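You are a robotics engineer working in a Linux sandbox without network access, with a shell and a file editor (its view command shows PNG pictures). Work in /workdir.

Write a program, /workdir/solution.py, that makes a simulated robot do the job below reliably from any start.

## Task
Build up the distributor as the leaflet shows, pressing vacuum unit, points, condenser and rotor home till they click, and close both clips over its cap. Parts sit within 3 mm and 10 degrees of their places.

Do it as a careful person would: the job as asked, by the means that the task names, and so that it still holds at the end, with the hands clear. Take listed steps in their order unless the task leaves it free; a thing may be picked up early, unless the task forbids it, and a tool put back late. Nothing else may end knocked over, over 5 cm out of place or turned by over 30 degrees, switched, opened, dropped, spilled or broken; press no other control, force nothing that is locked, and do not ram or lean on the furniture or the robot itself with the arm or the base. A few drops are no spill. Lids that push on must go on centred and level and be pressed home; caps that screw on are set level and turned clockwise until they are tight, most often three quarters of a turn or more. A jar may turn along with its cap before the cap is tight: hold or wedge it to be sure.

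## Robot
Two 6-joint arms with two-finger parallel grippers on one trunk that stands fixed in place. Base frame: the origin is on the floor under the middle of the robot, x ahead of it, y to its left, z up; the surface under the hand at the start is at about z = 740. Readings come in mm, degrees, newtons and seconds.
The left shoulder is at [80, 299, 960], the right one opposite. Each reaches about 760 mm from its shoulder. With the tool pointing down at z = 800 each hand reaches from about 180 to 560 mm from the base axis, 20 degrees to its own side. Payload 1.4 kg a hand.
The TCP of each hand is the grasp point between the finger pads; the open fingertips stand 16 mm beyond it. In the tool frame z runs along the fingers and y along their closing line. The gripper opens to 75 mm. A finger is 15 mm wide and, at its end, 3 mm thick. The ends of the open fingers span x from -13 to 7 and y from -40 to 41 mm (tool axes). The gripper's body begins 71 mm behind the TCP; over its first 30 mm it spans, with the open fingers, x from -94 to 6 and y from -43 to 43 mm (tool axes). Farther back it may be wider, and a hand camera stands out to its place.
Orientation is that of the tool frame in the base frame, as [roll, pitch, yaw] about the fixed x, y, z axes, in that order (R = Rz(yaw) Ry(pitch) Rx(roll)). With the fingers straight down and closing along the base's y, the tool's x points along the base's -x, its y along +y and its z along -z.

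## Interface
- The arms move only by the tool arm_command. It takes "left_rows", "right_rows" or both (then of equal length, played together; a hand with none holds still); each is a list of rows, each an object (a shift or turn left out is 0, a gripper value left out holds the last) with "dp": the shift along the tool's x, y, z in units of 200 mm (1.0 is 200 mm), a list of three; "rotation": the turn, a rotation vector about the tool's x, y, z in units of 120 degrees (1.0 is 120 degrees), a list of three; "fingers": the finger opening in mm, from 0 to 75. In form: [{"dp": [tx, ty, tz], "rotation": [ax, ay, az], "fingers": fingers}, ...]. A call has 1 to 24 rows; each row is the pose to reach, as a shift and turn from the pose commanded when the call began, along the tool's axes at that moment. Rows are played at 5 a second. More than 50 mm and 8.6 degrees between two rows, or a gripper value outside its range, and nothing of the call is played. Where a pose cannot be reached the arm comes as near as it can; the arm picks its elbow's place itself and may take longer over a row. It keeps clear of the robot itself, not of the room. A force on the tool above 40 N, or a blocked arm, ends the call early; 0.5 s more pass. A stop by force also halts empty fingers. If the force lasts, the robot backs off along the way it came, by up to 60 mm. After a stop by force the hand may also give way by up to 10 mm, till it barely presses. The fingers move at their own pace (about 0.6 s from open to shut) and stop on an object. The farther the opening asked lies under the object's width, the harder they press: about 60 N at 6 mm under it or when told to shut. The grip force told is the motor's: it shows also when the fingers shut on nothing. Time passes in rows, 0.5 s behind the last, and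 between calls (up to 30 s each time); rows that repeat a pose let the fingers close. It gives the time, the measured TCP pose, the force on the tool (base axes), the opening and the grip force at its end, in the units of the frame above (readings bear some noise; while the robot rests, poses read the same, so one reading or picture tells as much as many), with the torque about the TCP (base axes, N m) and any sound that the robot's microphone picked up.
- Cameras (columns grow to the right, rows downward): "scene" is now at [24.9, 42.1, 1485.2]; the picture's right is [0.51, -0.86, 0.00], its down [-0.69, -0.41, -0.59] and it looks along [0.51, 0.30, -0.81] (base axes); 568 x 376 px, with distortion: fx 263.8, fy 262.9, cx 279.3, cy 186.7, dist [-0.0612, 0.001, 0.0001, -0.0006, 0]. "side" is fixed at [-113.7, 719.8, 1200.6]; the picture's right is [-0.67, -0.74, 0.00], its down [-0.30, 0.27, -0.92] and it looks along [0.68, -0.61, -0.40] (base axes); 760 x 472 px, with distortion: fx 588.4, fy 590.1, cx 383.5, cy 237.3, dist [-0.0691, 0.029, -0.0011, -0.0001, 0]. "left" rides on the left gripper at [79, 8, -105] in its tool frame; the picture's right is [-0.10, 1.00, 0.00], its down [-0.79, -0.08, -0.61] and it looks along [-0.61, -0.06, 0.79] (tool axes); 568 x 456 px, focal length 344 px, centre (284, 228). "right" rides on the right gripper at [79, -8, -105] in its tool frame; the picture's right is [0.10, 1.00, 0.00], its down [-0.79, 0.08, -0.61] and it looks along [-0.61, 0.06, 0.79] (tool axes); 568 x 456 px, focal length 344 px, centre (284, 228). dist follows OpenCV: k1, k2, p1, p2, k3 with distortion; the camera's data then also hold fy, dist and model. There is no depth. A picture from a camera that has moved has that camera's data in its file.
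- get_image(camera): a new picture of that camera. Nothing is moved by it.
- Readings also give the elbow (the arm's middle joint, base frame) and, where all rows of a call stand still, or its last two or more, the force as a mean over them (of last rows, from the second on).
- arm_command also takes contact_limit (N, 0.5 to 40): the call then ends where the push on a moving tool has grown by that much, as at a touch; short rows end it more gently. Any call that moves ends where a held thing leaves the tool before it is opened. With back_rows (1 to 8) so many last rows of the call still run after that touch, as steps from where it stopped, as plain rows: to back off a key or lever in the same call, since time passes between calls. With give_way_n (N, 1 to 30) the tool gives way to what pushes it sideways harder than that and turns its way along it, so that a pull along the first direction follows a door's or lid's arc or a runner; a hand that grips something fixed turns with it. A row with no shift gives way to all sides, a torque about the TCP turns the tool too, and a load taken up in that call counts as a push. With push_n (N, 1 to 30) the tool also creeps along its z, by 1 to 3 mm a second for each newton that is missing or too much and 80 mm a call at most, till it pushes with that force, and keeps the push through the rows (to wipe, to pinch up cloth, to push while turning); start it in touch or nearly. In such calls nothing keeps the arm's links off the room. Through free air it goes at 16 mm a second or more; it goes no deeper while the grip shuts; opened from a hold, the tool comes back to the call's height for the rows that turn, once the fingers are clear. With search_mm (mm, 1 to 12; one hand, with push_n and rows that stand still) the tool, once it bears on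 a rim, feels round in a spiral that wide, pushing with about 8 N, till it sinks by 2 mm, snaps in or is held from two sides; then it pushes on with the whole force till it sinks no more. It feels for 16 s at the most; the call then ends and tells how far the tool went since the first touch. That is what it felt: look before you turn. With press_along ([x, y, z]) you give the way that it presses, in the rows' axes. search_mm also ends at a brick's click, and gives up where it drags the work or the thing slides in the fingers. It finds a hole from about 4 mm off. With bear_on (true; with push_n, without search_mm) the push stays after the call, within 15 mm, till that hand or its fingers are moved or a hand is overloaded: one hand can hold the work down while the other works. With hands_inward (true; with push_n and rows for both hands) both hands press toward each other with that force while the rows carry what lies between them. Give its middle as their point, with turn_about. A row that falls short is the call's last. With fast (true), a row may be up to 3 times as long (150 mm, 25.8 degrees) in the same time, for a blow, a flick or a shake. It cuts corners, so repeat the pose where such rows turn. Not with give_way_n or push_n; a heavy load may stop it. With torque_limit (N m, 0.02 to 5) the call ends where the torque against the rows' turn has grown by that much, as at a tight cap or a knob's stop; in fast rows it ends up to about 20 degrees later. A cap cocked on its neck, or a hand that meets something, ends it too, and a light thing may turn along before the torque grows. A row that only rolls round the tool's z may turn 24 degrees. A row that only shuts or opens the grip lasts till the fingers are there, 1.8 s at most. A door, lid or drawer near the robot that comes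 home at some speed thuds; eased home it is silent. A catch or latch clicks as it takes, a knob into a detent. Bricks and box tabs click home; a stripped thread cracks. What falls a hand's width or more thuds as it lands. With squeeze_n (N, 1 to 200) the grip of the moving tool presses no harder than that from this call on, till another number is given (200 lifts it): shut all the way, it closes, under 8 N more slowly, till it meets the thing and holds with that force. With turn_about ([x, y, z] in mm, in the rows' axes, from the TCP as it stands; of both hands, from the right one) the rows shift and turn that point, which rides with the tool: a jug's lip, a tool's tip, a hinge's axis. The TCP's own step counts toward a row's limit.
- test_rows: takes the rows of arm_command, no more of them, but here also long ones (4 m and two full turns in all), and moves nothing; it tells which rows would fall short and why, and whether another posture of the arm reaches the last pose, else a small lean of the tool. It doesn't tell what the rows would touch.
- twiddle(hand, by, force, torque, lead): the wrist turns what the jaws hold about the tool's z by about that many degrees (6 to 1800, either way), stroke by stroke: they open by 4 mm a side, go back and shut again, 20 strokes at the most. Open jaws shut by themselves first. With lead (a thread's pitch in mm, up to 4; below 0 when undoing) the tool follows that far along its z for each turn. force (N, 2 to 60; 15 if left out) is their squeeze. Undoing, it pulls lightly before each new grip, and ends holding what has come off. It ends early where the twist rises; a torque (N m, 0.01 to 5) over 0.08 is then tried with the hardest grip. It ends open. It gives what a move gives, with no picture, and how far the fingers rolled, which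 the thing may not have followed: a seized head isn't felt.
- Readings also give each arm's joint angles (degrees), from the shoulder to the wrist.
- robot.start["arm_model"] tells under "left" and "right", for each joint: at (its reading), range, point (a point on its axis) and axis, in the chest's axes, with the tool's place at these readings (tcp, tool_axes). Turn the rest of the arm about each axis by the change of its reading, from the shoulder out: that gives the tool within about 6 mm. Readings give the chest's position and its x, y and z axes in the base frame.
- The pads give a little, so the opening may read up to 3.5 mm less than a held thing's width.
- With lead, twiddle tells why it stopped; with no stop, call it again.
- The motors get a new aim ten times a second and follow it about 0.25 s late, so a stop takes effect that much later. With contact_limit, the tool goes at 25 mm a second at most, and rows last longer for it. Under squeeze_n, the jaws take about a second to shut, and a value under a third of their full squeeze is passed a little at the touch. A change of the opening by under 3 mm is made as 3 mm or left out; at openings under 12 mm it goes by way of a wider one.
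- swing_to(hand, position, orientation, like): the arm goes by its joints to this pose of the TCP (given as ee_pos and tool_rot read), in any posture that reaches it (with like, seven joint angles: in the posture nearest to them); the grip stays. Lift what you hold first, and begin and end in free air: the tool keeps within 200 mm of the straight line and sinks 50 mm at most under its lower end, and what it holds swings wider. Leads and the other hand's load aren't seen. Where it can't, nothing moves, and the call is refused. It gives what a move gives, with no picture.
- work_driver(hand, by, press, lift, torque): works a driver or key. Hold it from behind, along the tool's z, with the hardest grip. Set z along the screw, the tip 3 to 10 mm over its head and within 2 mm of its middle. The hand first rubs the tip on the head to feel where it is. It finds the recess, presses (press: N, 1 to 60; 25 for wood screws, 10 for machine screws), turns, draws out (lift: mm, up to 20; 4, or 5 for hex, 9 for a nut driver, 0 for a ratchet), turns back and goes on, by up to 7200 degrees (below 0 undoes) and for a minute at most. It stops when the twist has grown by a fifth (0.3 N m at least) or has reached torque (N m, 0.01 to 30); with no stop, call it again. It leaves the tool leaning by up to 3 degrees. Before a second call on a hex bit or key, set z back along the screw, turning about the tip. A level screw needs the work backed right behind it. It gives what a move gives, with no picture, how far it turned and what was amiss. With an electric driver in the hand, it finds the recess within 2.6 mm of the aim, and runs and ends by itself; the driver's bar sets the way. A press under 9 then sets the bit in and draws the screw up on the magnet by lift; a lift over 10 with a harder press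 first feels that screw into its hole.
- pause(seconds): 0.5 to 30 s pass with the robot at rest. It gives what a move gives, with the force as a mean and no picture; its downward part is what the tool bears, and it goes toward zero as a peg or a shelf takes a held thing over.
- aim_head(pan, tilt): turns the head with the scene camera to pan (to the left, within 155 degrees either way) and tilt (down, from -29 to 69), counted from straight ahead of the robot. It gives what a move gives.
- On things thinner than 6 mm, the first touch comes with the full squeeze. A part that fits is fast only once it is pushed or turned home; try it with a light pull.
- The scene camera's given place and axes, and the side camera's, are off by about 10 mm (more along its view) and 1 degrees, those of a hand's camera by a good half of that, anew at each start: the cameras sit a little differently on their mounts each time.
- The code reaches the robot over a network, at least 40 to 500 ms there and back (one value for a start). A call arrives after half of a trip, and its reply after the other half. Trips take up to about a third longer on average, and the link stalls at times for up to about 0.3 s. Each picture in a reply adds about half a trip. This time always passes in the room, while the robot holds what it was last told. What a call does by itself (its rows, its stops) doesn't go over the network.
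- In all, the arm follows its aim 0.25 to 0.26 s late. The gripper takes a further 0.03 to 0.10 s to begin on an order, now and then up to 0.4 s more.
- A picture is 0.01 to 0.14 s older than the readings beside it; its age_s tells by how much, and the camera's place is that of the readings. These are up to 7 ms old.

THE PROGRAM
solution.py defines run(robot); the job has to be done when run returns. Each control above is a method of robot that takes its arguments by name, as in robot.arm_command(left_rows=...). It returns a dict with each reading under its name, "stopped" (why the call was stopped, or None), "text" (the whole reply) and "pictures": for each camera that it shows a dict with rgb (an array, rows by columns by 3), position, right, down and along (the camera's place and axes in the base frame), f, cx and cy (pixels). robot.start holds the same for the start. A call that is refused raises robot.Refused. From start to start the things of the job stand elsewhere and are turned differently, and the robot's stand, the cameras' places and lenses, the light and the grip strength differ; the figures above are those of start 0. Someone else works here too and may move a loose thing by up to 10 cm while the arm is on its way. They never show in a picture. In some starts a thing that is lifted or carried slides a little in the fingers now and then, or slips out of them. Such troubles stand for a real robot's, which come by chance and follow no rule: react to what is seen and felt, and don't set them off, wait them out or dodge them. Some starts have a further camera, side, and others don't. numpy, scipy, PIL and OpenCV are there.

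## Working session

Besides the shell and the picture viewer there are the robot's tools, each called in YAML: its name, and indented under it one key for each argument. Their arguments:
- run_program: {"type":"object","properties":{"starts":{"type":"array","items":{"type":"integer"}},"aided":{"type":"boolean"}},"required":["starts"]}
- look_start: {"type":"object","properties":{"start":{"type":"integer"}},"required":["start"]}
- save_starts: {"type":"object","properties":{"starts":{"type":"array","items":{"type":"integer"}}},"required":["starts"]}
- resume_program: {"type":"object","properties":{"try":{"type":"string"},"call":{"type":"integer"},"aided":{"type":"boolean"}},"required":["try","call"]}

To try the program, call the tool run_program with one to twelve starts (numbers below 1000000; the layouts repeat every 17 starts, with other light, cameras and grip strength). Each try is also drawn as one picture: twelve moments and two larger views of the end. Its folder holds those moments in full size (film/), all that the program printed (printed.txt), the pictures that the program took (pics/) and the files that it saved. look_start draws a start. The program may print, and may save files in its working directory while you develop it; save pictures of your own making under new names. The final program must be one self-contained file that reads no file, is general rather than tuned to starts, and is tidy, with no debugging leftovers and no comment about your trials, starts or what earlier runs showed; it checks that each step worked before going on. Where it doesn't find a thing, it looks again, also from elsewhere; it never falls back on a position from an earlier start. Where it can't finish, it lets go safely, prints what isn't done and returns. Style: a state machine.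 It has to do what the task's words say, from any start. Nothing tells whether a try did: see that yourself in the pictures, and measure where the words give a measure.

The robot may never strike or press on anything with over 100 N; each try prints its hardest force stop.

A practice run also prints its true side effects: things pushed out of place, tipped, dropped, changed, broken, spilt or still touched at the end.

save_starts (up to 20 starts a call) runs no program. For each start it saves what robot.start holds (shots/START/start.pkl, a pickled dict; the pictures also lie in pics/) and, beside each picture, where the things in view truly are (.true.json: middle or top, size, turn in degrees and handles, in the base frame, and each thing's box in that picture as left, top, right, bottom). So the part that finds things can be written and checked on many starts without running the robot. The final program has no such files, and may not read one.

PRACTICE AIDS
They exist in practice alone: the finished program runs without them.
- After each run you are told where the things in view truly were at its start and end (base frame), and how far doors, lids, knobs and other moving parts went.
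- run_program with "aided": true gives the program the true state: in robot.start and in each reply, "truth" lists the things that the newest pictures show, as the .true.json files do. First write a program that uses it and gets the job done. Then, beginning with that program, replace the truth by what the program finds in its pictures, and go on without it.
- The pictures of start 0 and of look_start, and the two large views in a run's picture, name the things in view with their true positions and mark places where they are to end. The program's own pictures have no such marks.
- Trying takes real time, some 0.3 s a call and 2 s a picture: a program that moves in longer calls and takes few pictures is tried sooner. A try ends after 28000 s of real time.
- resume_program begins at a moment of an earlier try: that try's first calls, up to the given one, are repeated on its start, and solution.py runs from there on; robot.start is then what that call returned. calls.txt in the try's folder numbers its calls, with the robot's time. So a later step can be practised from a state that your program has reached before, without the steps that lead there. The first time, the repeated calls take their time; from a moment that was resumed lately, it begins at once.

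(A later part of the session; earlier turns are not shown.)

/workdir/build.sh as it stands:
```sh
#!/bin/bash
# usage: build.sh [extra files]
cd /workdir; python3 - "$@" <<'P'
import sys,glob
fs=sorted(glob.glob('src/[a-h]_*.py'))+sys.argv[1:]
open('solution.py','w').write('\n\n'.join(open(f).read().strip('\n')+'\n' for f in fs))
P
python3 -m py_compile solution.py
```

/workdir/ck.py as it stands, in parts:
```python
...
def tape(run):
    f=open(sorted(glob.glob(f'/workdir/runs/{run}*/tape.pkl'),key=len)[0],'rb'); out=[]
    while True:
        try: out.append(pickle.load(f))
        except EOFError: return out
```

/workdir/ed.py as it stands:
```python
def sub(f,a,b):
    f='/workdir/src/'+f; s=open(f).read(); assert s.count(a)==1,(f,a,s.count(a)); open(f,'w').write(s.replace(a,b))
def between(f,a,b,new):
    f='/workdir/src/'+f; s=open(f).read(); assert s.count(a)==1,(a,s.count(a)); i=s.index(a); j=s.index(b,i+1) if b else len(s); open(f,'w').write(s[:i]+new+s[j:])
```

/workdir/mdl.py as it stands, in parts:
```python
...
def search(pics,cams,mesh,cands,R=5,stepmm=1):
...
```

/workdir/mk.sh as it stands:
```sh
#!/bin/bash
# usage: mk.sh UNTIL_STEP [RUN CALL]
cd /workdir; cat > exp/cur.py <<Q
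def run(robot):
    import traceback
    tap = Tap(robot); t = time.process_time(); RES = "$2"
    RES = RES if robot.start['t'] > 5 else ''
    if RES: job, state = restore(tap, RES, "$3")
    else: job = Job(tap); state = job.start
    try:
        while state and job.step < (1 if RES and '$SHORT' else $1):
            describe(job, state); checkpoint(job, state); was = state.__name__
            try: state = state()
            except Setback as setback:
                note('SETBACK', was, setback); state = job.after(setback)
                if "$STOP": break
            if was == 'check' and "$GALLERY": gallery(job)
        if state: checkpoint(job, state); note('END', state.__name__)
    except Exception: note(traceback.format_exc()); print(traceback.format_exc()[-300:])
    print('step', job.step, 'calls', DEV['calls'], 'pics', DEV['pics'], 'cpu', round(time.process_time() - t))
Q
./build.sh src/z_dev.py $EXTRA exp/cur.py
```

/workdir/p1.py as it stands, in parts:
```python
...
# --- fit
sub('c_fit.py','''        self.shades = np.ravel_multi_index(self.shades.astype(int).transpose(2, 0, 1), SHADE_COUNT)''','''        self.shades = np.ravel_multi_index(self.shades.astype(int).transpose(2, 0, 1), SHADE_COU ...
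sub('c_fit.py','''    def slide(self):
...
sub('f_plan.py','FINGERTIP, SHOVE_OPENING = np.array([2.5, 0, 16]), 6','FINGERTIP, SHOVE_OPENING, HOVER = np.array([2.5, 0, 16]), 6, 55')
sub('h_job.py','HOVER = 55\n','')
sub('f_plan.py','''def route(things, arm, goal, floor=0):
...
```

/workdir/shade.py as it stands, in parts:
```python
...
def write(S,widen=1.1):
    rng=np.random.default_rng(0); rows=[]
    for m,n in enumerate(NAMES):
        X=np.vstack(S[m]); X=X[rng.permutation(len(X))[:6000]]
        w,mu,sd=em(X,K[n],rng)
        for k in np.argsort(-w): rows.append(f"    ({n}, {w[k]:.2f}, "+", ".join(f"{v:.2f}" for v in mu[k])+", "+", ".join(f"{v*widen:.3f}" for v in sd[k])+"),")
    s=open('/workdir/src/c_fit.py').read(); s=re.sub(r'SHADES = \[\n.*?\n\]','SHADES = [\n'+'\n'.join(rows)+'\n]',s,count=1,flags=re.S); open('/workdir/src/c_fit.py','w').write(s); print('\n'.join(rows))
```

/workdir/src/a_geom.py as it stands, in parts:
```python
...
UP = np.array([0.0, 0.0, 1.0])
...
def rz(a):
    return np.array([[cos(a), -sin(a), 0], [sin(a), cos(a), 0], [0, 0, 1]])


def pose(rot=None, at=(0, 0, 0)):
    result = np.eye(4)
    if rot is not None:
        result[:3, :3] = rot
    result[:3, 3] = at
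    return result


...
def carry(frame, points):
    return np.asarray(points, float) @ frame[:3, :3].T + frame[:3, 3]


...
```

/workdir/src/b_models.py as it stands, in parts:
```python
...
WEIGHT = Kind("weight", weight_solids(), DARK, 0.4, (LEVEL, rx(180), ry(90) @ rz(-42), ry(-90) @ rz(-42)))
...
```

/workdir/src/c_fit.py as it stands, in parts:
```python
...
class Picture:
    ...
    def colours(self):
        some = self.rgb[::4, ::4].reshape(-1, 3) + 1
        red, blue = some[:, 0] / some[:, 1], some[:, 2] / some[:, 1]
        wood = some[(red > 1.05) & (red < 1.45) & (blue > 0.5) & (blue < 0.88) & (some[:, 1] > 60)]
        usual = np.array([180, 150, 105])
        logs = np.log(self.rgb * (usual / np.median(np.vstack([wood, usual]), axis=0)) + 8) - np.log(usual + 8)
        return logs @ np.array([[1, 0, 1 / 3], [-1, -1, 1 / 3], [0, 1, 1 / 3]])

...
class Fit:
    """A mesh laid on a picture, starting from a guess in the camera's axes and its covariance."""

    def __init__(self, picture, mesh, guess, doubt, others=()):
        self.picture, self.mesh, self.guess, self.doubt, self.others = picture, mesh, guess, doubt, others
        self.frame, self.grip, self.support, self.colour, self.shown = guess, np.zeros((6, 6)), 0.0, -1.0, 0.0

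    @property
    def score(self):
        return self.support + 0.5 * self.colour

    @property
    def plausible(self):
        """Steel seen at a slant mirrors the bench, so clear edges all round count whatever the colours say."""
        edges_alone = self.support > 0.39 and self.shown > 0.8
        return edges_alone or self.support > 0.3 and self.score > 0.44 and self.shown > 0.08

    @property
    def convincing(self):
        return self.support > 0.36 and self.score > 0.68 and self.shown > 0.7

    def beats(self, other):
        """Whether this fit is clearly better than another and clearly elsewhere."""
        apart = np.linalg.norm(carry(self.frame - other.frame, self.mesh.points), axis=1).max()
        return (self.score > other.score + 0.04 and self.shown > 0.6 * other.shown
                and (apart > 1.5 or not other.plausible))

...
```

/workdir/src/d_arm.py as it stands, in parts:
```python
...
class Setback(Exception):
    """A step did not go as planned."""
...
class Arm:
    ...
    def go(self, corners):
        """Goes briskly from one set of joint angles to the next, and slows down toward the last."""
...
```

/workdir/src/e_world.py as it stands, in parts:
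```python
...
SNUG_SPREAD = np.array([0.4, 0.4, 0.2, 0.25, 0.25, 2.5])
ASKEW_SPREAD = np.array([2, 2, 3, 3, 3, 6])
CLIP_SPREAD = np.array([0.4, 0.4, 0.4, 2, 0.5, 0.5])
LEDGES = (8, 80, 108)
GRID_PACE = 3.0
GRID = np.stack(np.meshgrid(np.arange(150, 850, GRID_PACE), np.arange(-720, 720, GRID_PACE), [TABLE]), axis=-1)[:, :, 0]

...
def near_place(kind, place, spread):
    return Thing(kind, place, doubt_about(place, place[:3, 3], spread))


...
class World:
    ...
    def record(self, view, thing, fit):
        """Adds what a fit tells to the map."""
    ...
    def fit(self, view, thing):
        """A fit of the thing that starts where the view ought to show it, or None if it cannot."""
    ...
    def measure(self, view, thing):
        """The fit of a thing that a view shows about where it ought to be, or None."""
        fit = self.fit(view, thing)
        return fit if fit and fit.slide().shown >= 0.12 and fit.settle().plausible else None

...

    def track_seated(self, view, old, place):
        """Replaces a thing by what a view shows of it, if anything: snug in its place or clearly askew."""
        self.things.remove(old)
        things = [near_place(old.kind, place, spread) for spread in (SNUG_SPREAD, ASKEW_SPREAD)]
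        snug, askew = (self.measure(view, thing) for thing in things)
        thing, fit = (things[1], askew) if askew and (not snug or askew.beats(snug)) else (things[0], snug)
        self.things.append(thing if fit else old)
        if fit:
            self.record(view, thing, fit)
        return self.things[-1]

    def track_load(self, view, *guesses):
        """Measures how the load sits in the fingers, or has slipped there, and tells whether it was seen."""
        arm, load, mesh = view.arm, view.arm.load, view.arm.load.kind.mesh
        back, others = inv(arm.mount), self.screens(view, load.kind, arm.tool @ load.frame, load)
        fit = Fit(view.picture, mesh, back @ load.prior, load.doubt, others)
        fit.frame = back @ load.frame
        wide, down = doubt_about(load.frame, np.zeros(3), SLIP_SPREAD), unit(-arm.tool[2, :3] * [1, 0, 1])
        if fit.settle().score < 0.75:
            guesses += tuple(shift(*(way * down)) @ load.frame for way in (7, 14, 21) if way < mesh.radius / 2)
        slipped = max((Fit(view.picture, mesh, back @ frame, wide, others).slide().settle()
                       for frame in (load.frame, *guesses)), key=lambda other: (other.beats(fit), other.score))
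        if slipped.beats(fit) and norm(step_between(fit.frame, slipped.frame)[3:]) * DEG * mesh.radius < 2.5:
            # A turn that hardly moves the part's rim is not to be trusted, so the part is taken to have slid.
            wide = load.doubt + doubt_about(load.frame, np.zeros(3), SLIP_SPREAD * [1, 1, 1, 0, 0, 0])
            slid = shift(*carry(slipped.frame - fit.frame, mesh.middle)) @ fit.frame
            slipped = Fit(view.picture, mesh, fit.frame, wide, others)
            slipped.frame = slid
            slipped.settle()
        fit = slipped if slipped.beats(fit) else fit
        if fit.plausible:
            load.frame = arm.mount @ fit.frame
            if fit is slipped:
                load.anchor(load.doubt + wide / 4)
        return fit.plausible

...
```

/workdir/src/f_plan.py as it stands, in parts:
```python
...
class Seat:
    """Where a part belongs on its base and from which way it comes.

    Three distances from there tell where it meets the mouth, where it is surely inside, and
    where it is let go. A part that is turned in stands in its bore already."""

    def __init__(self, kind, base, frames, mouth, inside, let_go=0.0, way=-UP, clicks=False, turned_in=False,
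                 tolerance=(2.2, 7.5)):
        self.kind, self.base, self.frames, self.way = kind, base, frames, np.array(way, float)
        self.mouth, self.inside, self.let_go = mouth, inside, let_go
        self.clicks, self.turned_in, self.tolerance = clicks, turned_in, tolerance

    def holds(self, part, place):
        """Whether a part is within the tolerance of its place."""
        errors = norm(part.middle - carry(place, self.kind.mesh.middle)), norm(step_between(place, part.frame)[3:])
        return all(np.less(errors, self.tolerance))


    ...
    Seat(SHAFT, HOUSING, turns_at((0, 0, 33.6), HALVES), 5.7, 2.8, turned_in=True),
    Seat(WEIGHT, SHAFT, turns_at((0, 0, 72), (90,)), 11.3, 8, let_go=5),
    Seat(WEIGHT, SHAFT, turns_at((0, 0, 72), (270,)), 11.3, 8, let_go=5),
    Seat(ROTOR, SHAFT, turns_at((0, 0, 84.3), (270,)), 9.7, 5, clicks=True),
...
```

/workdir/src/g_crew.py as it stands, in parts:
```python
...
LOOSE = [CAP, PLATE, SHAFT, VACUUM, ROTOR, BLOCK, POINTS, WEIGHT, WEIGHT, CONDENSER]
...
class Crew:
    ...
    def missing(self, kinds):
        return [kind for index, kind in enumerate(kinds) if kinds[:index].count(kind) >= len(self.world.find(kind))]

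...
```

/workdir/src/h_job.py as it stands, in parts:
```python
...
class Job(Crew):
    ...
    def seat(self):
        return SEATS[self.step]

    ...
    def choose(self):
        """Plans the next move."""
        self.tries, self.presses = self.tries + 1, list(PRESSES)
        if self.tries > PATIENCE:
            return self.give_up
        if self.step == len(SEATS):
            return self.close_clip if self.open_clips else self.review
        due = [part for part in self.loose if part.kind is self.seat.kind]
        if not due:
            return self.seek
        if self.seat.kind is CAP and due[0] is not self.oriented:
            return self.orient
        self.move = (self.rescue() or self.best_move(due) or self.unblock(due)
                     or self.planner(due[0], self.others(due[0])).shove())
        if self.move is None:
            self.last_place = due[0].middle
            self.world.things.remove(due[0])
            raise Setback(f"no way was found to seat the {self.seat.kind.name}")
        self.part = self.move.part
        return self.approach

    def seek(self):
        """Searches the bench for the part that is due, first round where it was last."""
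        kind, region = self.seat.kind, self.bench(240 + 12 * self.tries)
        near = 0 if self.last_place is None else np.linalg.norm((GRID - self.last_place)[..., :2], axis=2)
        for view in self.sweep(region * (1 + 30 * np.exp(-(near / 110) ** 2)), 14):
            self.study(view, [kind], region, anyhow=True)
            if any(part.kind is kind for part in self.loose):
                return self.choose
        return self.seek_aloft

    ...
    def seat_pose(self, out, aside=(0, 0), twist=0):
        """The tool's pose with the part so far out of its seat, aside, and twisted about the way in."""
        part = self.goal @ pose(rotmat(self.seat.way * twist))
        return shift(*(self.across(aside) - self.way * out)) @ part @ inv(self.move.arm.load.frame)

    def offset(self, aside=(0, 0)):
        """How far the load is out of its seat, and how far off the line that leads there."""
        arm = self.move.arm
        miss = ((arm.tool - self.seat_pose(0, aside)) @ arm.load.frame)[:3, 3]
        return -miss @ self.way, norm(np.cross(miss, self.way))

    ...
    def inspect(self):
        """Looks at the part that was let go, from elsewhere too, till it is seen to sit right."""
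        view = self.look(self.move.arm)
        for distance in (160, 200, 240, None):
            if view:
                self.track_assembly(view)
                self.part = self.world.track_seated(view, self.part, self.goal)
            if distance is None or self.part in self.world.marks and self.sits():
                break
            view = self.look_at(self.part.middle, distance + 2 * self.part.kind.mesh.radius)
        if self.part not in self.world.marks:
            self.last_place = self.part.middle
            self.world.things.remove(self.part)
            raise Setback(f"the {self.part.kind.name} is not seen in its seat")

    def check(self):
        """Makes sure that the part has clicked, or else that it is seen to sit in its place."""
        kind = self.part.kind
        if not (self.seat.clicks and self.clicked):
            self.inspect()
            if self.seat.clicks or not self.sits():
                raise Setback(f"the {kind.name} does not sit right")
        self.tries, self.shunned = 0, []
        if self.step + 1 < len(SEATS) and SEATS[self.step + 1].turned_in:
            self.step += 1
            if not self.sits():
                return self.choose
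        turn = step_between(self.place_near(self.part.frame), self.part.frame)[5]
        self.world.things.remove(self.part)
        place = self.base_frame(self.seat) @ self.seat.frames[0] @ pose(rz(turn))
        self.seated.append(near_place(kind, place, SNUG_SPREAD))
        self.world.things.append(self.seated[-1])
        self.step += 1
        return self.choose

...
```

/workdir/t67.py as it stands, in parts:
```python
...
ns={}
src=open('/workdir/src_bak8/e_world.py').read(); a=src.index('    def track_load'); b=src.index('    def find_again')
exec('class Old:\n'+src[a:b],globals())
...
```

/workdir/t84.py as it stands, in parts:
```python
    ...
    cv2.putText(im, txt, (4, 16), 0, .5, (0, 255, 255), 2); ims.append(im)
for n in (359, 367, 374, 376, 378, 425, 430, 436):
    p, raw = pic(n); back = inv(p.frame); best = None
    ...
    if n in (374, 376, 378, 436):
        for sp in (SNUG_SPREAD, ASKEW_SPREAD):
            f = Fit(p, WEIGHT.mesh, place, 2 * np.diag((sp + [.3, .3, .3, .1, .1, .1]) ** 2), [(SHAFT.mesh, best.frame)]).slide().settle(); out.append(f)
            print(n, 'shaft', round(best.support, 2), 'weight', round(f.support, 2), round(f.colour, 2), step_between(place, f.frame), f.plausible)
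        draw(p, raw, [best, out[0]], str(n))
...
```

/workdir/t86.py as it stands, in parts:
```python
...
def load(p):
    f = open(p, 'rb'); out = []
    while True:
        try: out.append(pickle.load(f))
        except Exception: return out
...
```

```bash
cd /workdir; grep -n "def seat_is_open" -A22 src/f_plan.py; grep -n "TURN_IN_GRIP\|alike" src/*.py | head -20; python3 - <<'P'
from ed import *
sub('c_fit.py', '''        wood = some[(red > 1.05) & (red < 1.45) & (blue > 0.5) & (blue < 0.88) & (some[:, 1] > 60)]
''', '''        warm = (red > 0.95) & (red < 1.45) & (blue > 0.5) & (blue < 0.88) & (red > 1.19 * blue)
        wood = some[warm & (some[:, 1] > 60)]
''')
between('c_fit.py', '''    @property
    def plausible(self):''', '''    @property
    def convincing''', '''    @property
    def clear(self):
        return self.support > 0.39

    @property
    def plausible(self):
        """Steel seen at a slant mirrors the bench, so clear edges all round count whatever the colours say."""
        return self.clear and self.shown > 0.8 or self.support > 0.3 and self.score > 0.44 and self.shown > 0.08

''')
between('e_world.py', '''    def track_seated(''', '''    def track_load(''', '''    def track_seated(self, view, old, place):
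        """Replaces a thing by what a view shows clearly of it, if anything: snug in its place or else askew."""
        self.things.remove(old)
        snug = near_place(old.kind, place, SNUG_SPREAD)
        askew = [near_place(old.kind, place @ pose(rz(turn)), ASKEW_SPREAD) for turn in SLIDES.get(old.kind, [0])]
        fits = {thing: self.measure(view, thing) for thing in [snug] + askew}
        fits = {thing: fit for thing, fit in fits.items() if fit and fit.clear}
        best = max(fits, key=lambda thing: fits[thing].score, default=old)
        best = snug if snug in fits and not fits[best].beats(fits[snug]) else best
        self.things.append(best)
        if fits:
            self.record(view, best, fits[best])
        return best

''')
sub('e_world.py', '''LEDGES = (8, 80, 108)
''', '''LEDGES = (8, 80, 108)
SLIDES = {WEIGHT: range(-60, 61, 12)}  # A weight that misses its pin slides round on the shaft's disc.
''')
sub('h_job.py', '''        if not due:
            return self.seek
''', '''        if self.seat.kind in self.missing(LOOSE):
            return self.seek
''')
sub('h_job.py', '''            if any(part.kind is kind for part in self.loose):
                return self.choose
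        return self.seek_aloft''', '''            if kind not in self.missing(LOOSE):
                return self.choose
        return self.seek_aloft''')
sub('h_job.py', '''        if self.part not in self.world.marks:
            self.last_place = self.part.middle
            self.world.things.remove(self.part)
            raise Setback(f"the {self.part.kind.name} is not seen in its seat")
''', '')
sub('h_job.py', '''            self.inspect()
''', '''            self.inspect()
            if self.part not in self.world.marks:
                self.last_place = self.part.middle
                self.world.things.remove(self.part)
                return self.seek_aloft
''')
P
grep -n "def choose" -A22 src/h_job.py; grep -n "def clear" -B2 -A12 src/c_fit.py; ./build.sh; python3 - <<'P'
import re
s=open('/workdir/t84.py').read()
s=s.replace("for n in (359, 367, 374, 376, 378, 425, 430, 436):","for n in (374, 376, 378, 436):")
s=s.replace("""        for sp in (SNUG_SPREAD, ASKEW_SPREAD):
            f = Fit(p, WEIGHT.mesh, place,""","""        for sp, t in [(SNUG_SPREAD, 0)] + [(ASKEW_SPREAD, t) for t in SLIDES[WEIGHT]]:
            f = Fit(p, WEIGHT.mesh, place @ pose(rz(t)),""")
s=s.replace("            print(n, 'shaft', round(best.support, 2), 'weight'","            if f.clear: print(n, t, 'shaft', round(best.support, 2), 'weight'")
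open('/workdir/t84b.py','w').write(s)
P
python3 t84b.py
```

```text
472:    def seat_is_open(self):
473-        """Whether the part and the hand have room at the seat."""
474-        goal, reach = self.base @ self.seat.frames[0], np.linspace(0, self.seat.mouth + 30, 4)
475-        passage = np.vstack([carry(goal, self.part.kind.cloud) - out * self.way for out in reach])
476-        return points_gap(self.lying, passage, 6) > 5 and self.seatings(dict.fromkeys(self.choices, 0), 1)
477-
478-    def plan(self, spots):
479-        """The best move for the part, or None."""
480-        if not self.seat_is_open():
481-            return None
482-        picks = self.picks()
483-        move = min(self.seatings(picks).values(), key=lambda move: move.cost, default=None)
484-        if (move is None or move.cost > 7) and not self.seat.turned_in:
485-            relay = self.relay(picks, spots)
486-            if relay and (move is None or relay.cost + 4 < move.cost):
487-                return relay
488-        return move
src/b_models.py:128:    def __init__(self, name, solids, key, weight=0.0, rests=(np.eye(3),), period=360, alike=(0,), axis=None):
src/b_models.py:130:        self.period, self.alike, self.axis = period, alike, axis
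src/b_models.py:152:HOUSING = Kind("housing", housing_solids(), BLUE, alike=range(-84, 85, 12))
src/b_models.py:157:PLATE = Kind("plate", plate_solids(), STEEL, 1.8, alike=range(0, 360, 15))
src/b_models.py:161:             alike=range(0, 180, 30), axis=(0, 0, 1))
src/b_models.py:164:CAP = Kind("cap", cap_solids() + lug_solids(), MAROON, 1.5, period=180, alike=range(0, 180, 20))
src/e_world.py:377:        fit = max(tries, key=lambda fit: fit.score).settle((1.1, 0.8)).best_turn(kind.alike)
src/f_plan.py:193:TURN_IN_GRIP = (*ROUND_GRIPS, WEIGHT)
src/g_crew.py:137:            fit = fit and fit.slide().settle().best_turn(HOUSING.alike)
src/h_job.py:223:        turned = [arm.load.frame @ pose(rz(turn)) for turn in (-15, 15) if part.kind in TURN_IN_GRIP]
src/h_job.py:238:        if kind in TURN_IN_GRIP:
109:    def choose(self):
110-        """Plans the next move."""
111-        self.tries, self.presses = self.tries + 1, list(PRESSES)
112-        if self.tries > PATIENCE:
113-            return self.give_up
114-        if self.step == len(SEATS):
115-            return self.close_clip if self.open_clips else self.review
116-        due = [part for part in self.loose if part.kind is self.seat.kind]
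117-        if self.seat.kind in self.missing(LOOSE):
118-            return self.seek
119-        if self.seat.kind is CAP and due[0] is not self.oriented:
120-            return self.orient
121-        self.move = (self.rescue() or self.best_move(due) or self.unblock(due)
122-                     or self.planner(due[0], self.others(due[0])).shove())
123-        if self.move is None:
124-            self.last_place = due[0].middle
125-            self.world.things.remove(due[0])
126-            raise Setback(f"no way was found to seat the {self.seat.kind.name}")
127-        self.part = self.move.part
128-        return self.approach
129-
130-    def seek(self):
131-        """Searches the bench for the part that is due, first round where it was last."""
243-
244-    @property
245:    def clear(self):
246-        return self.support > 0.39
247-
248-    @property
249-    def plausible(self):
250-        """Steel seen at a slant mirrors the bench, so clear edges all round count whatever the colours say."""
251-        return self.clear and self.shown > 0.8 or self.support > 0.3 and self.score > 0.44 and self.shown > 0.08
252-
253-    @property
254-    def convincing(self):
255-        return self.support > 0.36 and self.score > 0.68 and self.shown > 0.7
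256-
257-    def beats(self, other):
374 36 shaft 0.48 weight 0.41 0.61 [  6.5  -1.8   6.5 -13.8  -1.   39. ] True
376 36 shaft 0.49 weight 0.63 0.26 [ 3.6  0.4  0.3 -1.4  2.2 37.9] True
378 24 shaft 0.5 weight 0.63 0.97 [ 2.7  0.2 -0.6 -0.7  3.7 36.4] True
378 36 shaft 0.5 weight 0.63 0.97 [ 3.   0.3 -0.3 -0.8  3.1 37. ] True
436 0 shaft 0.47 weight 0.62 0.82 [ 0.3 -0.3  0.   0.2  0.1  0.5] True
436 -12 shaft 0.47 weight 0.62 0.83 [ 0.5 -0.4  0.   1.  -0.5  0.6] True
436 0 shaft 0.47 weight 0.62 0.83 [ 0.6 -0.4  0.   1.  -0.5  0.7] True
```

```bash
cd /workdir; python3 - <<'P'
import glob,re
import numpy as np
ok=[];bad=[]
for f in sorted(glob.glob('/workdir/runs/0[5-7]*/log.txt')):
    st=None;kind=None;cur=[];w=False
    for l in open(f):
        m=re.search(r'STATE (\w+) ?(\w*)',l)
        if m:
            if st=='insert' and kind=='weight' and cur: ok.append(cur[-1]); bad+=cur[:-1]
            st=m[1];cur=[]
            if m[2]: kind=m[2]
        if 'wiggle' in l: w=True
        m=re.search(r'SIGHT miss \[(.*?)\]',l)
        if m and w: cur.append(float(m[1].split()[2])); w=False
print(len(ok),np.percentile(ok,[0,10,50,90,100]).round(1)); print(len(bad),np.sort(bad).round(1))
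P
grep -n "def carry" -A4 src/a_geom.py; grep -n "def picks" -A32 src/f_plan.py
```

```text
94 [3.6 5.  6.  7.  8.1]
10 [ 8.4  8.6  8.7  9.6  9.7  9.7 10.  10.2 10.3 10.8]
63:def carry(frame, points):
64-    return np.asarray(points, float) @ frame[:3, :3].T + frame[:3, 3]
65-
66-
67-def norm(vector):
323:    def picks(self, frame=None, rough=True):
324-        """The cost of each way to pick the part up. Without a good one, rough ones are sought, finer and finer."""
325-        @functools.cache
326-        def skewed(square, *skew):
327-            return square.skewed(part.kind, frame, *skew) if any(skew) else square
328-
329-        def weigh(choices, skews):
330-            varied = ((arm, skewed(grasp.square, *(grasp.skew + skew))) for skew in skews for arm, grasp in choices)
331-            fresh, enough = (choice for choice in varied if choice[1] and choice not in leads), len(costs) + 200
332-            for (arm, grasp), cost in cheapest(self.reachable(frame, fresh), None).items():
333-                tools = descent(frame @ grasp.tool) if len(costs) < enough else None
334-                room = self.room(tools, grasp.opening) if tools else -math.inf
335-                if room > -8 and self.room(tools[1:], grasp.opening, [part]) > 3:
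336-                    cost += (10 - room) ** 2 / 12 + 4 * self.screened(arm, frame, grasp) + self.distrust(arm, grasp)
337-                    leads[arm, grasp] = cost
338-                    if room > self.least_room:
339-                        costs[arm, grasp] = cost
340-
341-        frame = self.part.frame if frame is None else frame
342-        part, level, costs, leads = Thing(self.part.kind, frame), self.level_choices(frame[2, :3]), {}, {}
343-        weigh(level, [(0, 0, 0)])
344-        if rough and min(costs.values(), default=math.inf) > 5:
345-            weigh(level, itertools.product((0, -11, 11, -18, 18), range(-28, 29, 7), [0]))
346-        for step in (4, 2, 2) if rough else ():
347-            if min(costs.values(), default=math.inf) > 7:
348-                best = {}
349-                for arm, grasp in cheapest(leads, None):
350-                    best.setdefault((arm, grasp.square), (arm, grasp))
351-                weigh(list(best.values())[:25], itertools.product((-step, 0, step), repeat=3))
352-        return costs
353-
354-    def blindness(self, arm, tool, goal):
355-        """The cost of a poor view of the seat from the camera."""
```

```bash
cd /workdir; python3 - <<'P'
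from ed import *
sub('f_plan.py', '''    Three distances from there tell where it meets the mouth, where it is surely inside, and
    where it is let go. A part that is turned in stands in its bore already."""

    def __init__(self, kind, base, frames, mouth, inside, let_go=0.0, way=-UP, clicks=False, turned_in=False,
                 tolerance=(2.2, 7.5)):
        self.kind, self.base, self.frames, self.way = kind, base, frames, np.array(way, float)
        self.mouth, self.inside, self.let_go = mouth, inside, let_go
''', '''    Three distances from there tell where the part's nose meets the mouth, where it is surely inside,
    and where it is let go. A part that is turned in stands in its bore already."""

    def __init__(self, kind, base, frames, mouth, inside, let_go=0.0, nose=(0, 0, 0), way=-UP, clicks=False,
                 turned_in=False, tolerance=(2.2, 7.5)):
        self.kind, self.base, self.frames, self.way = kind, base, frames, np.array(way, float)
        self.mouth, self.inside, self.let_go, self.nose = mouth, inside, let_go, nose
''')
sub('f_plan.py', '''(90,)), 11.3, 8, let_go=5),''', '''(90,)), 11.3, 7.2, let_go=5, nose=(22, 0, 0)),''')
sub('f_plan.py', '''(270,)), 11.3, 8, let_go=5),''', '''(270,)), 11.3, 7.2, let_go=5, nose=(22, 0, 0)),''')
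sub('h_job.py', '''        miss = ((arm.tool - self.seat_pose(0, aside)) @ arm.load.frame)[:3, 3]
''', '''        miss = carry((arm.tool - self.seat_pose(0, aside)) @ arm.load.frame, self.seat.nose)
''')
sub('h_job.py', '''        due = [part for part in self.loose if part.kind is self.seat.kind]
        if self.seat.kind in self.missing(LOOSE):
            return self.seek
''', '''        if self.seat.kind in self.missing(LOOSE):
            return self.seek
        due = [part for part in self.loose if part.kind is self.seat.kind]
        due = [part for part in due if part.aloft] or due
''')
P
./mk.sh 11
```

```text
(no output)
```

run_program:
  starts: [294,303]

```text
start 294: the program ran to its end; ended at 1276 s after 542 calls; force stops 0; side effects: distributor shaft on the floor; picture: runs/078_start294/film.png
truly, at the start (base frame, mm): breaker plate middle [452.0, 23.0, 749.0], turned 99.0 degrees; distributor shaft middle [502.0, 331.0, 762.0], turned 47.0 degrees; advance weight middle [311.0, 51.0, 744.0], turned -68.0 degrees; advance weight middle [465.0, -100.0, 744.0], turned -167.0 degrees; distributor cap middle [611.0, -120.0, 790.0], turned 76.0 degrees; vacuum unit middle [349.0, 314.0, 763.0], turned -86.0 degrees; breaker points middle [419.0, 244.0, 747.0], turned 126.0 degrees; condenser middle [407.0, 453.0, 748.0], turned 147.0 degrees; rotor middle [619.0, 120.0, 749.0], turned -78.0 degrees; right spring clip middle [513.0, 94.0, 812.0], turned to 75.0 degrees (shut 0.0, open 75.0); jerky middle [408.0, 730.0, 750.0], turned 0.0 degrees; left spring clip middle [513.0, 256.0, 812.0], turned to 75.0 degrees (shut 0.0, open 75.0)
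truly, at the end (base frame, mm): breaker plate middle [509.0, 175.0, 823.0], turned -90.0 degrees; distributor shaft middle [85.0, 575.0, 22.0], turned 46.0 degrees; advance weight middle [311.0, 51.0, 744.0], turned -68.0 degrees; advance weight middle [465.0, -100.0, 744.0], turned -167.0 degrees; distributor cap middle [611.0, -120.0, 790.0], turned 76.0 degrees; vacuum unit middle [451.0, 175.0, 794.0], turned -90.0 degrees; breaker points middle [512.0, 201.0, 826.0], turned -90.0 degrees; condenser middle [513.0, 149.0, 826.0], turned -90.0 degrees; rotor middle [339.0, 222.0, 749.0], turned -107.0 degrees; brass thrust washer middle [398.0, -435.0, 744.0], turned -90.0 degrees; zinc anode middle [398.0, -510.0, 747.0], turned -90.0 degrees; left spring clip middle [513.0, 256.0, 812.0], turned to 75.0 degrees (shut 0.0, open 75.0); new propeller middle [523.0, -500.0, 757.0], turned -90.0 degrees; jerky middle [408.0, 730.0, 750.0], turned 0.0 degrees
truly, parts that move: right spring clip turns from 0 (shut) to 75 (open) degrees: 75 at the start, 75 to 75 on the way, 75 at the end; left spring clip turns from 0 (shut) to 75 (open) degrees: 75 at the start, 75 to 75 on the way, 75 at the end; green gift box inner wall turns from 90 (shut) to 0 (open) degrees: -0 at the start, -0 to -0 on the way, -0 at the end
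Setback: the left hand is held up
Setback: the left arm was stopped: stopped in row 21 (left hand): the held thing left the tool; the commanded pose is now the measured one
Setback: the shaft was not found
Setback: the shaft was not found
Setback: the shaft was not found
Setback: the shaft was not found
Not done: shaft, weight, weight, rotor, cap, clip, clip
step 4 calls 542 pics 155 cpu 235

start 303: the program ran to its end; ended at 1214 s after 554 calls; force stops 0; side effects: none; picture: runs/078_start303/film.png
truly, at the start (base frame, mm): breaker plate middle [658.0, -102.0, 749.0], turned 12.0 degrees; distributor shaft middle [287.0, -315.0, 762.0], turned 87.0 degrees; advance weight middle [238.0, -456.0, 744.0], turned 16.0 degrees; advance weight middle [336.0, -708.0, 744.0], turned 58.0 degrees; distributor cap middle [356.0, -520.0, 790.0], turned 125.0 degrees; vacuum unit middle [438.0, -144.0, 763.0], turned -126.0 degrees; breaker points middle [416.0, -64.0, 747.0], turned 172.0 degrees; condenser middle [542.0, -173.0, 748.0], turned -67.0 degrees; rotor middle [565.0, -247.0, 749.0], turned -54.0 degrees; right spring clip middle [429.0, -367.0, 812.0], turned to 75.0 degrees (shut 0.0, open 75.0); left spring clip middle [544.0, -252.0, 812.0], turned to 75.0 degrees (shut 0.0, open 75.0)
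truly, at the end (base frame, mm): breaker plate middle [484.0, -307.0, 823.0], turned -134.0 degrees; distributor shaft middle [486.0, -310.0, 821.0], turned -133.0 degrees; advance weight middle [485.0, -329.0, 850.0], turned -138.0 degrees; advance weight middle [487.0, -292.0, 851.0], turned 43.0 degrees; distributor cap middle [487.0, -309.0, 868.0], turned 45.0 degrees; vacuum unit middle [443.0, -266.0, 794.0], turned -135.0 degrees; breaker points middle [505.0, -291.0, 826.0], turned -134.0 degrees; condenser middle [468.0, -328.0, 826.0], turned 46.0 degrees; rotor middle [480.0, -317.0, 867.0], turned -134.0 degrees; right spring clip middle [447.0, -350.0, 832.0], turned to 0.0 degrees (shut 0.0, open 75.0); left spring clip middle [526.0, -270.0, 832.0], turned to 0.0 degrees (shut 0.0, open 75.0)
truly, parts that move: right spring clip turns from 0 (shut) to 75 (open) degrees: 75 at the start, -0 to 75 on the way, 0 at the end; left spring clip turns from 0 (shut) to 75 (open) degrees: 75 at the start, -0 to 75 on the way, 0 at the end; green gift box inner wall turns from 90 (shut) to 0 (open) degrees: -0 at the start, -0 to -0 on the way, -0 at the end; green gift box wall top turns from 90 (shut) to 0 (open) degrees: -0 at the start, -0 to -0 on the way, -0 at the end
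Setback: the condenser does not click
The distributor is built up and both clips are closed.
step 10 calls 554 pics 113 cpu 107
```

```bash
cd /workdir; cp solution.py sol_078dev.py; ./build.sh; cp solution.py sol_078.py; grep -nE "STATE|SETBACK|TEXT|held" runs/078_start294/log.txt | sed -n '/shaft/,$p' | head -40 | cut -c1-230
```

```text
405:[341 t756 p72] STATE approach shaft left tilt 44/-20 w11.6 cost 4.7 final True firm True shoved False from [515.38 332.7  763.11] to [527.98 176.38 779.29]
409:[345 t768 p73] STATE grip 
416:[354 t783 p75]   held shaft 0.60 0.80 0.80 vs prior [-0.58 -0.47  1.17 -1.68  0.08 -2.79] open 11.1
417:[354 t783 p75] STATE convey 
418:[354 t783 p75] STATE line_up shaft left tilt 44/-20 w11.6 cost 2.3 final True firm True shoved False from [516.11 333.57 761.75] to [527.99 176.38 779.29]
419:[355 t789 p75] TEXT stopped in row 21 (left hand): the held thing left the tool; the commanded pose is now the measured one thud [] []
420:[355 t789 p75] SETBACK line_up the left arm was stopped: stopped in row 21 (left hand): the held thing left the tool; the commanded pose is now the measured one
421:[355 t789 p75] STATE recover 
422:[356 t790 p75] TEXT None thud [] []
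423:[357 t792 p75] STATE choose 
424:[357 t792 p75] STATE seek 
463:[388 t852 p89] STATE seek_aloft 
470:[402 t900 p95] SETBACK seek_aloft the shaft was not found
471:[402 t900 p95] STATE recover 
472:[403 t904 p95] STATE choose 
473:[403 t904 p95] STATE seek 
509:[434 t970 p109] STATE seek_aloft 
516:[448 t1021 p115] SETBACK seek_aloft the shaft was not found
517:[448 t1021 p115] STATE recover 
518:[449 t1025 p115] STATE choose 
519:[449 t1025 p115] STATE seek 
557:[480 t1093 p129] STATE seek_aloft 
564:[494 t1145 p135] SETBACK seek_aloft the shaft was not found
565:[494 t1145 p135] STATE recover 
566:[495 t1149 p135] STATE choose 
567:[495 t1149 p135] STATE seek 
605:[526 t1220 p149] STATE seek_aloft 
612:[540 t1268 p155] SETBACK seek_aloft the shaft was not found
613:[540 t1268 p155] STATE recover 
614:[541 t1272 p155] STATE choose 
615:[541 t1272 p155] STATE give_up 
```

```bash
cd /workdir; python3 - <<'P'
import pickle, numpy as np, glob
np.set_printoptions(precision=0, suppress=True, linewidth=200)
def load(p):
    f = open(p, 'rb'); out = []
    while True:
        try: out.append(pickle.load(f))
        except Exception: return out
T = load('runs/078_start294/tape.pkl')
for i in range(352, 358):
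    n, k, r = T[i]; print(i, n, len(k.get('left_rows', [])), np.array(r['left_ee_pos']), np.array(r['left_tool_rot']), r['t'], r.get('heard'))
print([np.round(np.array(x['dp'])*200) for x in T[355][1]['left_rows']][::3])
P
grep -n "^def route" -B32 -A48 src/f_plan.py
```

```text
352 arm_command 10 [475. 354. 791.] [-173.   42.  142.] 781.6 None
353 arm_command 6 [475. 354. 821.] [-173.   42.  142.] 783.4 None
72-def arm_gap(things, arm, joints, opening, floor=0):
73-    """The room that the arm and its load have at these joint angles."""
74-    frames = arm.true_frames(joints)
75-    tool, forearm = frames[6], np.linspace(frames[2, :3, 3], frames[3, :3, 3], 6)
76-    gap = min(bench_gap(tool, opening) - floor, things_gap(things, tool, opening), stand_gap(arm, joints, opening) - 12,
77-              points_gap(things, np.vstack([forearm, frames[4, :3, 3]]), 80) - 50)
78-    if arm.load:
79-        mesh = arm.load.kind.mesh
80-        points = carry(tool @ arm.load.frame, mesh.cloud(mesh.radius / 5))
81-        gap = min(gap, points[:, 2].min() - TABLE - floor, points_gap(things, points, 30))
82-    return gap
83-
84-
85-def raised(arm, tool, height):
86-    """Joint angles that hold the tool so much higher, drawn in as far as the arm's reach demands."""
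87-    inward = unit((arm.foot - tool[:3, 3]) * [1, 1, 0])
88-    for drawn in np.arange(0, 2.01, 0.125) * height:
89-        joints = arm.joints_for(shift(*(height * UP + drawn * inward)) @ tool)
90-        if joint_room(joints) > 1:
91-            return joints
92-    return None
93-
94-
95-def withdrawn(tool, height):
96-    """The tool drawn back along its fingers, and from there upward."""
97-    return shift(0, 0, max(height - DRAW_BACK, 0)) @ tool @ shift(0, 0, -min(height, DRAW_BACK))
98-
99-
100-def descent(tool):
101-    return [withdrawn(tool, height) for height in (0, 11, DRAW_BACK, 38, HOVER)]
102-
103-
104:def route(things, arm, goal, floor=0, care=1.0):
105-    """Joint angles that lead clear of everything to the goal: aside if need be, up, across and down."""
106-    start, opening = arm.joints, arm.opening
107-    ends = [(joints, arm.tool_at(joints), arm_gap(things, arm, joints, opening, floor)) for joints in (start, goal)]
108-
109-    def clear(a, b):
110-        way = step_between(arm.tool_at(a), arm.tool_at(b))
111-        for joints in np.linspace(a, b, math.ceil(max(norm(way[:3]) / 15, np.abs(b - a).max() / 5)) + 1)[1:]:
112-            place = arm.tool_at(joints)[:3, 3]
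113-            needed = min(24, *(min(gap - 2, 5) + 0.15 * max(norm((place - tool[:3, 3]) * [1, 1, 0.3]) - 12, 0)
114-                               for _, tool, gap in ends))
115-            if arm_gap(things, arm, joints, opening, floor) < min(needed, care * needed):
116-                return False
117-        return True
118-
119-    cruise = 160 if norm((ends[0][1] - ends[1][1])[:2, 3]) > 60 else 0
120-    levels = TABLE + np.concatenate([np.arange(cruise, 361, 40), np.arange(cruise - 40, -1, -40)])
121-    for sidestep in [np.zeros(3)] + [45 * rz(course)[:, 0] for course in range(0, 360, 45)]:
122-        aside = arm.joints_for(shift(*sidestep) @ ends[0][1]) if sidestep.any() else start
123-        for level in levels if aside is start or joint_room(aside) > 1 and clear(start, aside) else []:
124-            corners = [joints if tool[2, 3] > level else raised(arm, arm.tool_at(joints), level - tool[2, 3])
125-                       for joints, (_, tool, _) in zip((aside, goal), ends)]
126-            if all(corner is not None for corner in corners):
127-                path = [aside, *corners, goal]
128-                if clear(*corners) and clear(*path[:2]) and clear(*path[2:]):
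129-                    return path[aside is start:]
130-    return None
131-
132-
133-def viewpoints(things, arm, point, distance, floor=0):
134-    """Joint angles from which the arm's camera shows a point clear of the fingers, the best first."""
135-    found, outward = [], heading(point - arm.foot)
136-    for turn, tilt in itertools.product(range(-100, 101, 25), (-15, 0, 15, 30, 42)):
137-        rot = rz(outward + turn) @ ry(-tilt) @ DOWN
138-        eye = point - distance * rot @ [-sin(19), 0, cos(19)]
139-        place = eye - rot @ arm.mount[:3, 3]
140-        joints = arm.joints_for(pose(rot, place)) if norm((place - arm.foot)[:2]) > 175 else None
141-        if joint_room(joints) > 4 and arm_gap(things, arm, joints, arm.opening, floor) > 20:
142-            hidden = points_gap([t for t in things if norm(t.middle - point) > t.kind.mesh.radius],
143-                                np.linspace(point, eye, 25)[2:], 15) < 15
144-            found.append((abs(turn) / 100 + abs(tilt - 5) / 30 + 3 * hidden, joints))
145-    return sorted(found, key=lambda entry: entry[0])
146-
147-
148-class Grasp:
149-    """A way to hold a part: the tool's pose in the part's axes. A firm one will do for seating it."""
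150-
151-    def __init__(self, tool, middle, width, play, cost=0.0, firm=True):
152-        self.tool, self.middle, self.width, self.play, self.cost, self.firm = tool, middle, width, play, cost, firmTraceback (most recent call last):
  File "<stdin>", line 10, in <module>
KeyError: 'left_ee_pos'
```

```bash
cd /workdir; cat > t87.py <<'P'
import pickle, numpy as np, glob
np.set_printoptions(precision=0, suppress=True, linewidth=200)
def load(p):
    f = open(p, 'rb'); out = []
    while True:
        try: out.append(pickle.load(f))
        except Exception: return out
T = load('runs/078_start294/tape.pkl')
for i in range(352, 358):
    n, k, r = T[i]
    if 'left_ee_pos' in r: print(i, n, len(k.get('left_rows', [])), np.array(r['left_ee_pos']), np.array(r['left_tool_rot']), r['t'], r.get('heard'))
print([np.round(np.array(x['dp'])*200) for x in T[355][1]['left_rows']][::3])
P
python3 t87.py; cat src/d_arm.py | sed -n 60,288p
```

```text
352 arm_command 10 [475. 354. 791.] [-173.   42.  142.] 781.6 None
353 arm_command 6 [475. 354. 821.] [-173.   42.  142.] 783.4 None
355 arm_command 24 [498. 229. 946.] [-154.  -12. -138.] 789.1 thud
356 arm_command 4 [498. 229. 946.] [-154.  -12. -138.] 790.5 thud
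357 arm_command 4 [498. 230. 946.] [-154.  -12. -138.] 792.1 None
[array([0., 0., 1.]), array([-32.,  -3., -32.]), array([-49., -18., -38.]), array([-65., -35., -32.]), array([-85., -51., -25.]), array([-106.,  -67.,  -18.]), array([-127.,  -80.,  -10.]), array([-148.,  -92.,   -0.])]
    shoulder = heading((up, out)) - heading((264 + FOREARM * straight, FOREARM * sin(bend)))
    elbow = bend + FOREARM_ANGLE
    return np.array([-side * heading(wrist), shoulder, elbow, wrap(pitch - shoulder - elbow + 180),
                     90 + side * roll, side * heading((turn[1, 1], turn[1, 0]))])


def joint_room(joints):
    """How many degrees the joint nearest to its limit has left."""
    return -1.0 if joints is None else float(np.minimum(joints - JOINT_LOW, JOINT_HIGH - joints).min())


def nominal_mount(side):
    along = unit([-0.6092, -0.0597 * side, 0.7907])
    down = unit(np.cross(along, [-0.0975 * side, 0.9952, 0]))
    return pose(np.array([np.cross(down, along), down, along]).T, (79.3, 7.7 * side, -104.8))


class Link:
    """The line to the robot: keeps the newest readings and counts the clicks heard, less the pops."""

    def __init__(self, robot):
        self.robot, self.readings, self.clicks = robot, robot.start, 0

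    def call(self, control, **arguments):
        try:
            self.readings = getattr(self.robot, control)(**arguments)
        except self.robot.Refused as refusal:
            raise Setback(f"{control} was refused: {refusal}") from None
        return self.listen(self.readings)

    def listen(self, reply):
        heard = str(reply.get("heard"))
        self.clicks += heard.count("snap") + heard.count("click") - heard.count("pop")
        return reply

    def picture(self, camera):
        return Picture(self.listen(self.robot.get_image(camera=camera))["pictures"][camera])


class Arm:
    """One arm. Joint angles are those that it reads; poses are the true ones, as far as known."""

    def __init__(self, link, name):
        self.link, self.name, self.side = link, name, 1 if name == "left" else -1
        self.foot = np.array([60, 300 * self.side, TABLE])
        self.errors = ERRORS_MEAN.copy()
        self.mount = nominal_mount(self.side)
        self.lead, self.drift, self.slack = np.array([FRICTION, -FRICTION]), np.zeros(6), np.zeros(6)
        self.aim, self.aim_known = self.joints, False
        self.load, self.tweak, self.barred = None, np.eye(4), []

    def reading(self, key):
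        return self.link.readings[f"{self.name}_{key}"]

    @property
    def joints(self):
        turn = Rotation.from_euler("xyz", self.reading("tool_rot"), degrees=True).as_matrix()
        joints = np.delete(self.reading("joint angles"), 2)
        frames = link_frames(self.side, joints)
        slopes = joint_slopes(self.side, frames, frames[6])
        miss = step_between(frames[6], pose(turn, self.reading("ee_pos")))
        trust = slopes.T * [0.2, 0.2, 0.2, 1, 1, 1]
        return joints + np.linalg.solve(trust @ slopes + np.eye(6), trust @ miss) + self.slack

    @property
    def opening(self):
        return self.reading("opening")

    @property
    def tool(self):
        return self.tool_at(self.joints) @ self.tweak

    def true_frames(self, joints):
        frames = link_frames(self.side, joints + self.errors[3:9] + self.errors[9:15] * levers(self.side, joints))
        frames[:, :3, 3] += self.errors[:3]
        frames[6] = frames[6] @ step_pose(self.errors[15:])
        return frames

    def tool_at(self, joints):
        return self.true_frames(joints)[6]

    def camera_slopes(self, joints):
        """The camera's pose, and the step that it takes for each of the arm's errors."""
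        frames = self.true_frames(joints)
        camera = frames[6] @ self.mount
        slopes = joint_slopes(self.side, frames, camera)
        return camera, np.hstack([np.vstack([camera[:3, :3].T, np.zeros((3, 3))]), slopes,
                                  slopes * levers(self.side, joints), adjoint(inv(self.mount))])

    def joints_for(self, tool):
        """The joint angles that truly put the tool there, or None."""
        bare = shift(*-self.errors[:3]) @ tool @ inv(step_pose(self.errors[15:]))
        joints = nominal_joints(self.side, bare)
        if joints is None:
            return None
        joints -= self.errors[3:9]
        return joints - self.errors[9:15] * levers(self.side, joints)

    def reach(self, tool):
        joints = self.joints_for(tool @ inv(self.tweak))
        if joint_room(joints) < 0:
            raise Setback(f"the {self.name} arm cannot reach a pose")
        return joints

    def strain(self, force, point, joints=None):
        """How far the joints must be aimed beyond their places to press with a force at a point."""
        slopes = joint_slopes(self.side, self.true_frames(self.joints if joints is None else joints), pose(at=point))
        return slopes[:3].T @ force / (1000 * DEG * STIFFNESS)

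    def burden(self):
        """The strain that carries the load."""
        if self.load is None:
            return np.zeros(6)
        return self.strain(self.load.kind.weight * UP, carry(self.tool, self.load.middle))

    def play(self, aims, fingers=None, **options):
        """Aims the joints at these angles in turn, five a second."""
        steps, last, self.drift = [], self.aim, np.zeros(6)
        for aim in aims:
            aim = np.clip(aim, JOINT_LOW - [0, 0, 4, 0, 0, 0], JOINT_HIGH)
            way = step_between(link_frames(self.side, last)[6], link_frames(self.side, aim)[6])
            count = math.ceil(max(norm(way[:3]) / 44, norm(way[3:]) / 8, 0.5))
            steps += list(np.linspace(last, aim, count + 1)[1:])
            last = aim
        self.take_up_slack(steps)
        for first in range(0, len(steps), 24):
            start = link_frames(self.side, self.aim)[6]
            ways = [step_between(start, link_frames(self.side, aim)[6]) for aim in steps[first:first + 24]]
            rows = [{"dp": (way[:3] / 200).tolist(), "rotation": (way[3:] / 120).tolist()} for way in ways]
            if fingers is not None:
                rows[0]["fingers"] = float(fingers)
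            reply = self.link.call("arm_command", **{f"{self.name}_rows": rows}, **options)
            self.aim = steps[first + len(rows) - 1]
            if reply["stopped"] or "out of reach" in reply["text"]:
                self.aim, self.aim_known = self.joints, False
                self.barred += [self.aim] * ("would meet" in reply["text"])
                raise Setback(f"the {self.name} arm was stopped: {reply['stopped'] or 'out of reach'}")

    def take_up_slack(self, aims):
        """Follows the backlash of the first joint, the one that no weight holds to one side."""
        link, drag = self.joints[0], FRICTION[0] - BACKLASH
        motor = link - self.slack[0]
        for aim in aims:
            motor = np.clip(motor, aim[0] - drag, aim[0] + drag)
            link = np.clip(link, motor - BACKLASH, motor + BACKLASH)
        self.slack[0] = link - motor

    def swing(self, joints):
        """Goes to these joint angles through free air, which also makes the aim known."""
        tool = link_frames(self.side, joints)[6]
        angles = Rotation.from_matrix(tool[:3, :3]).as_euler("xyz", degrees=True)
        self.take_up_slack([joints])
        reply = self.link.call("swing_to", hand=self.name, position=tool[:3, 3].tolist(),
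                               orientation=angles.tolist(), like=np.insert(joints, 2, 0).tolist())
        self.aim_known = not reply["stopped"]
        self.aim = joints if self.aim_known else self.joints

    def set_fingers(self, opening, **options):
        self.play([self.aim] * 4, fingers=min(max(opening, 0), 75), **options)

    def line(self, goal, pace):
        """Joint angles along a straight line to a tool pose, at so many millimetres a row."""
        start = self.tool
        way = step_between(start, goal)
        count = math.ceil(max(norm(way[:3]), 3 * norm(way[3:]), 0.01) / pace)
        return [self.reach(blend(start, goal, k / count)) for k in range(1, count + 1)]

    def follow(self, path, load=0, free=True):
        """Goes along joint angles, aiming each joint ahead by as much as friction holds it back."""
        start, strain = self.joints, self.burden() + load
        lag = self.aim - start - self.burden()
        leads = np.where(self.drift == [[1], [-1]], lag, self.lead)
        lead, ways, place, aims = np.clip(lag, leads[1], leads[0]), np.zeros(6), start, []
        for index, joints in enumerate(path):
            ahead = path[min(index + 3, len(path) - 1)] - place
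            ways = np.where(np.abs(ahead) > 0.06, np.sign(ahead), ways)
            lead = np.select([ways > 0, ways < 0], leads, lead)
            if not aims:
                rows = math.ceil(np.abs(start + lead + strain - self.aim).max() / 0.4)
                aims += list(np.linspace(self.aim, start + lead + strain, min(rows, 6) + 1)[1:])
            aims.append(joints + lead + strain)
            place = joints
        self.play(aims)
        if free:
            lag = self.aim - self.joints - strain
            self.drift = ways * (ways * (self.joints - start) > 0.1) * (np.abs(lag) < FRICTION + 1)
            self.lead += 0.2 * (self.drift == [[1], [-1]]) * (lag - self.lead)

    def bear(self, stages, point):
        """Eases the aim from stage to stage, each of them joint angles and a force to press with at a point."""
        aims = [self.aim]
        for joints, force in stages:
            strain = self.strain(force, point)
            aim = joints + strain + np.clip(2 * strain, self.lead[1], self.lead[0]) + self.burden()
            aims += list(np.linspace(aims[-1], aim, min(math.ceil(np.abs(aim - aims[-1]).max() / 0.8), 6) + 2)[1:])
        self.play(aims[1:])

    def go(self, corners):
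        """Goes briskly from one set of joint angles to the next, and slows down toward the last."""
        path, self.drift = [self.joints], np.zeros(6)
        for corner in corners:
            way = step_between(self.tool_at(path[-1]), self.tool_at(corner))
            count = math.ceil(max(norm(way[:3]) / 28, norm(way[3:]) / 6.5, np.abs(corner - path[-1]).max() / 6) - 0.02)
            path += list(np.linspace(path[-1], corner, count + 1)[1:])
        if len(path) > 1:
            path[-1:] = [path[-2] + share * (path[-1] - path[-2]) for share in (0.6, 0.85, 1)]
            try:
                self.follow(path[1:], free=False)
            except Setback as setback:
                if "force" in str(setback) or "blocked" in str(setback):
                    ahead = path[np.abs(np.array(path) - self.joints).max(axis=1).argmin():]
                    self.barred.append(ahead[:3][-1])
                raise

    def glide(self, goal, pace=1.5, free=True):
        """Goes straight to a pose. Free means that nothing ought to touch the hand on its way."""
        self.follow(self.line(goal, pace), free=free)
        if free and self.miss(goal) > 15:
            raise Setback(f"the {self.name} hand is held up")

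    def miss(self, goal):
        return norm(carry(self.tool - goal, (0, 0, 10)))

    def settle(self, goal, tolerance):
        """Glides to a pose, and again while the readings show the fingertips too far from it."""
        for _ in range(4):
            self.glide(goal)
            if self.miss(goal) < tolerance:
                break
```

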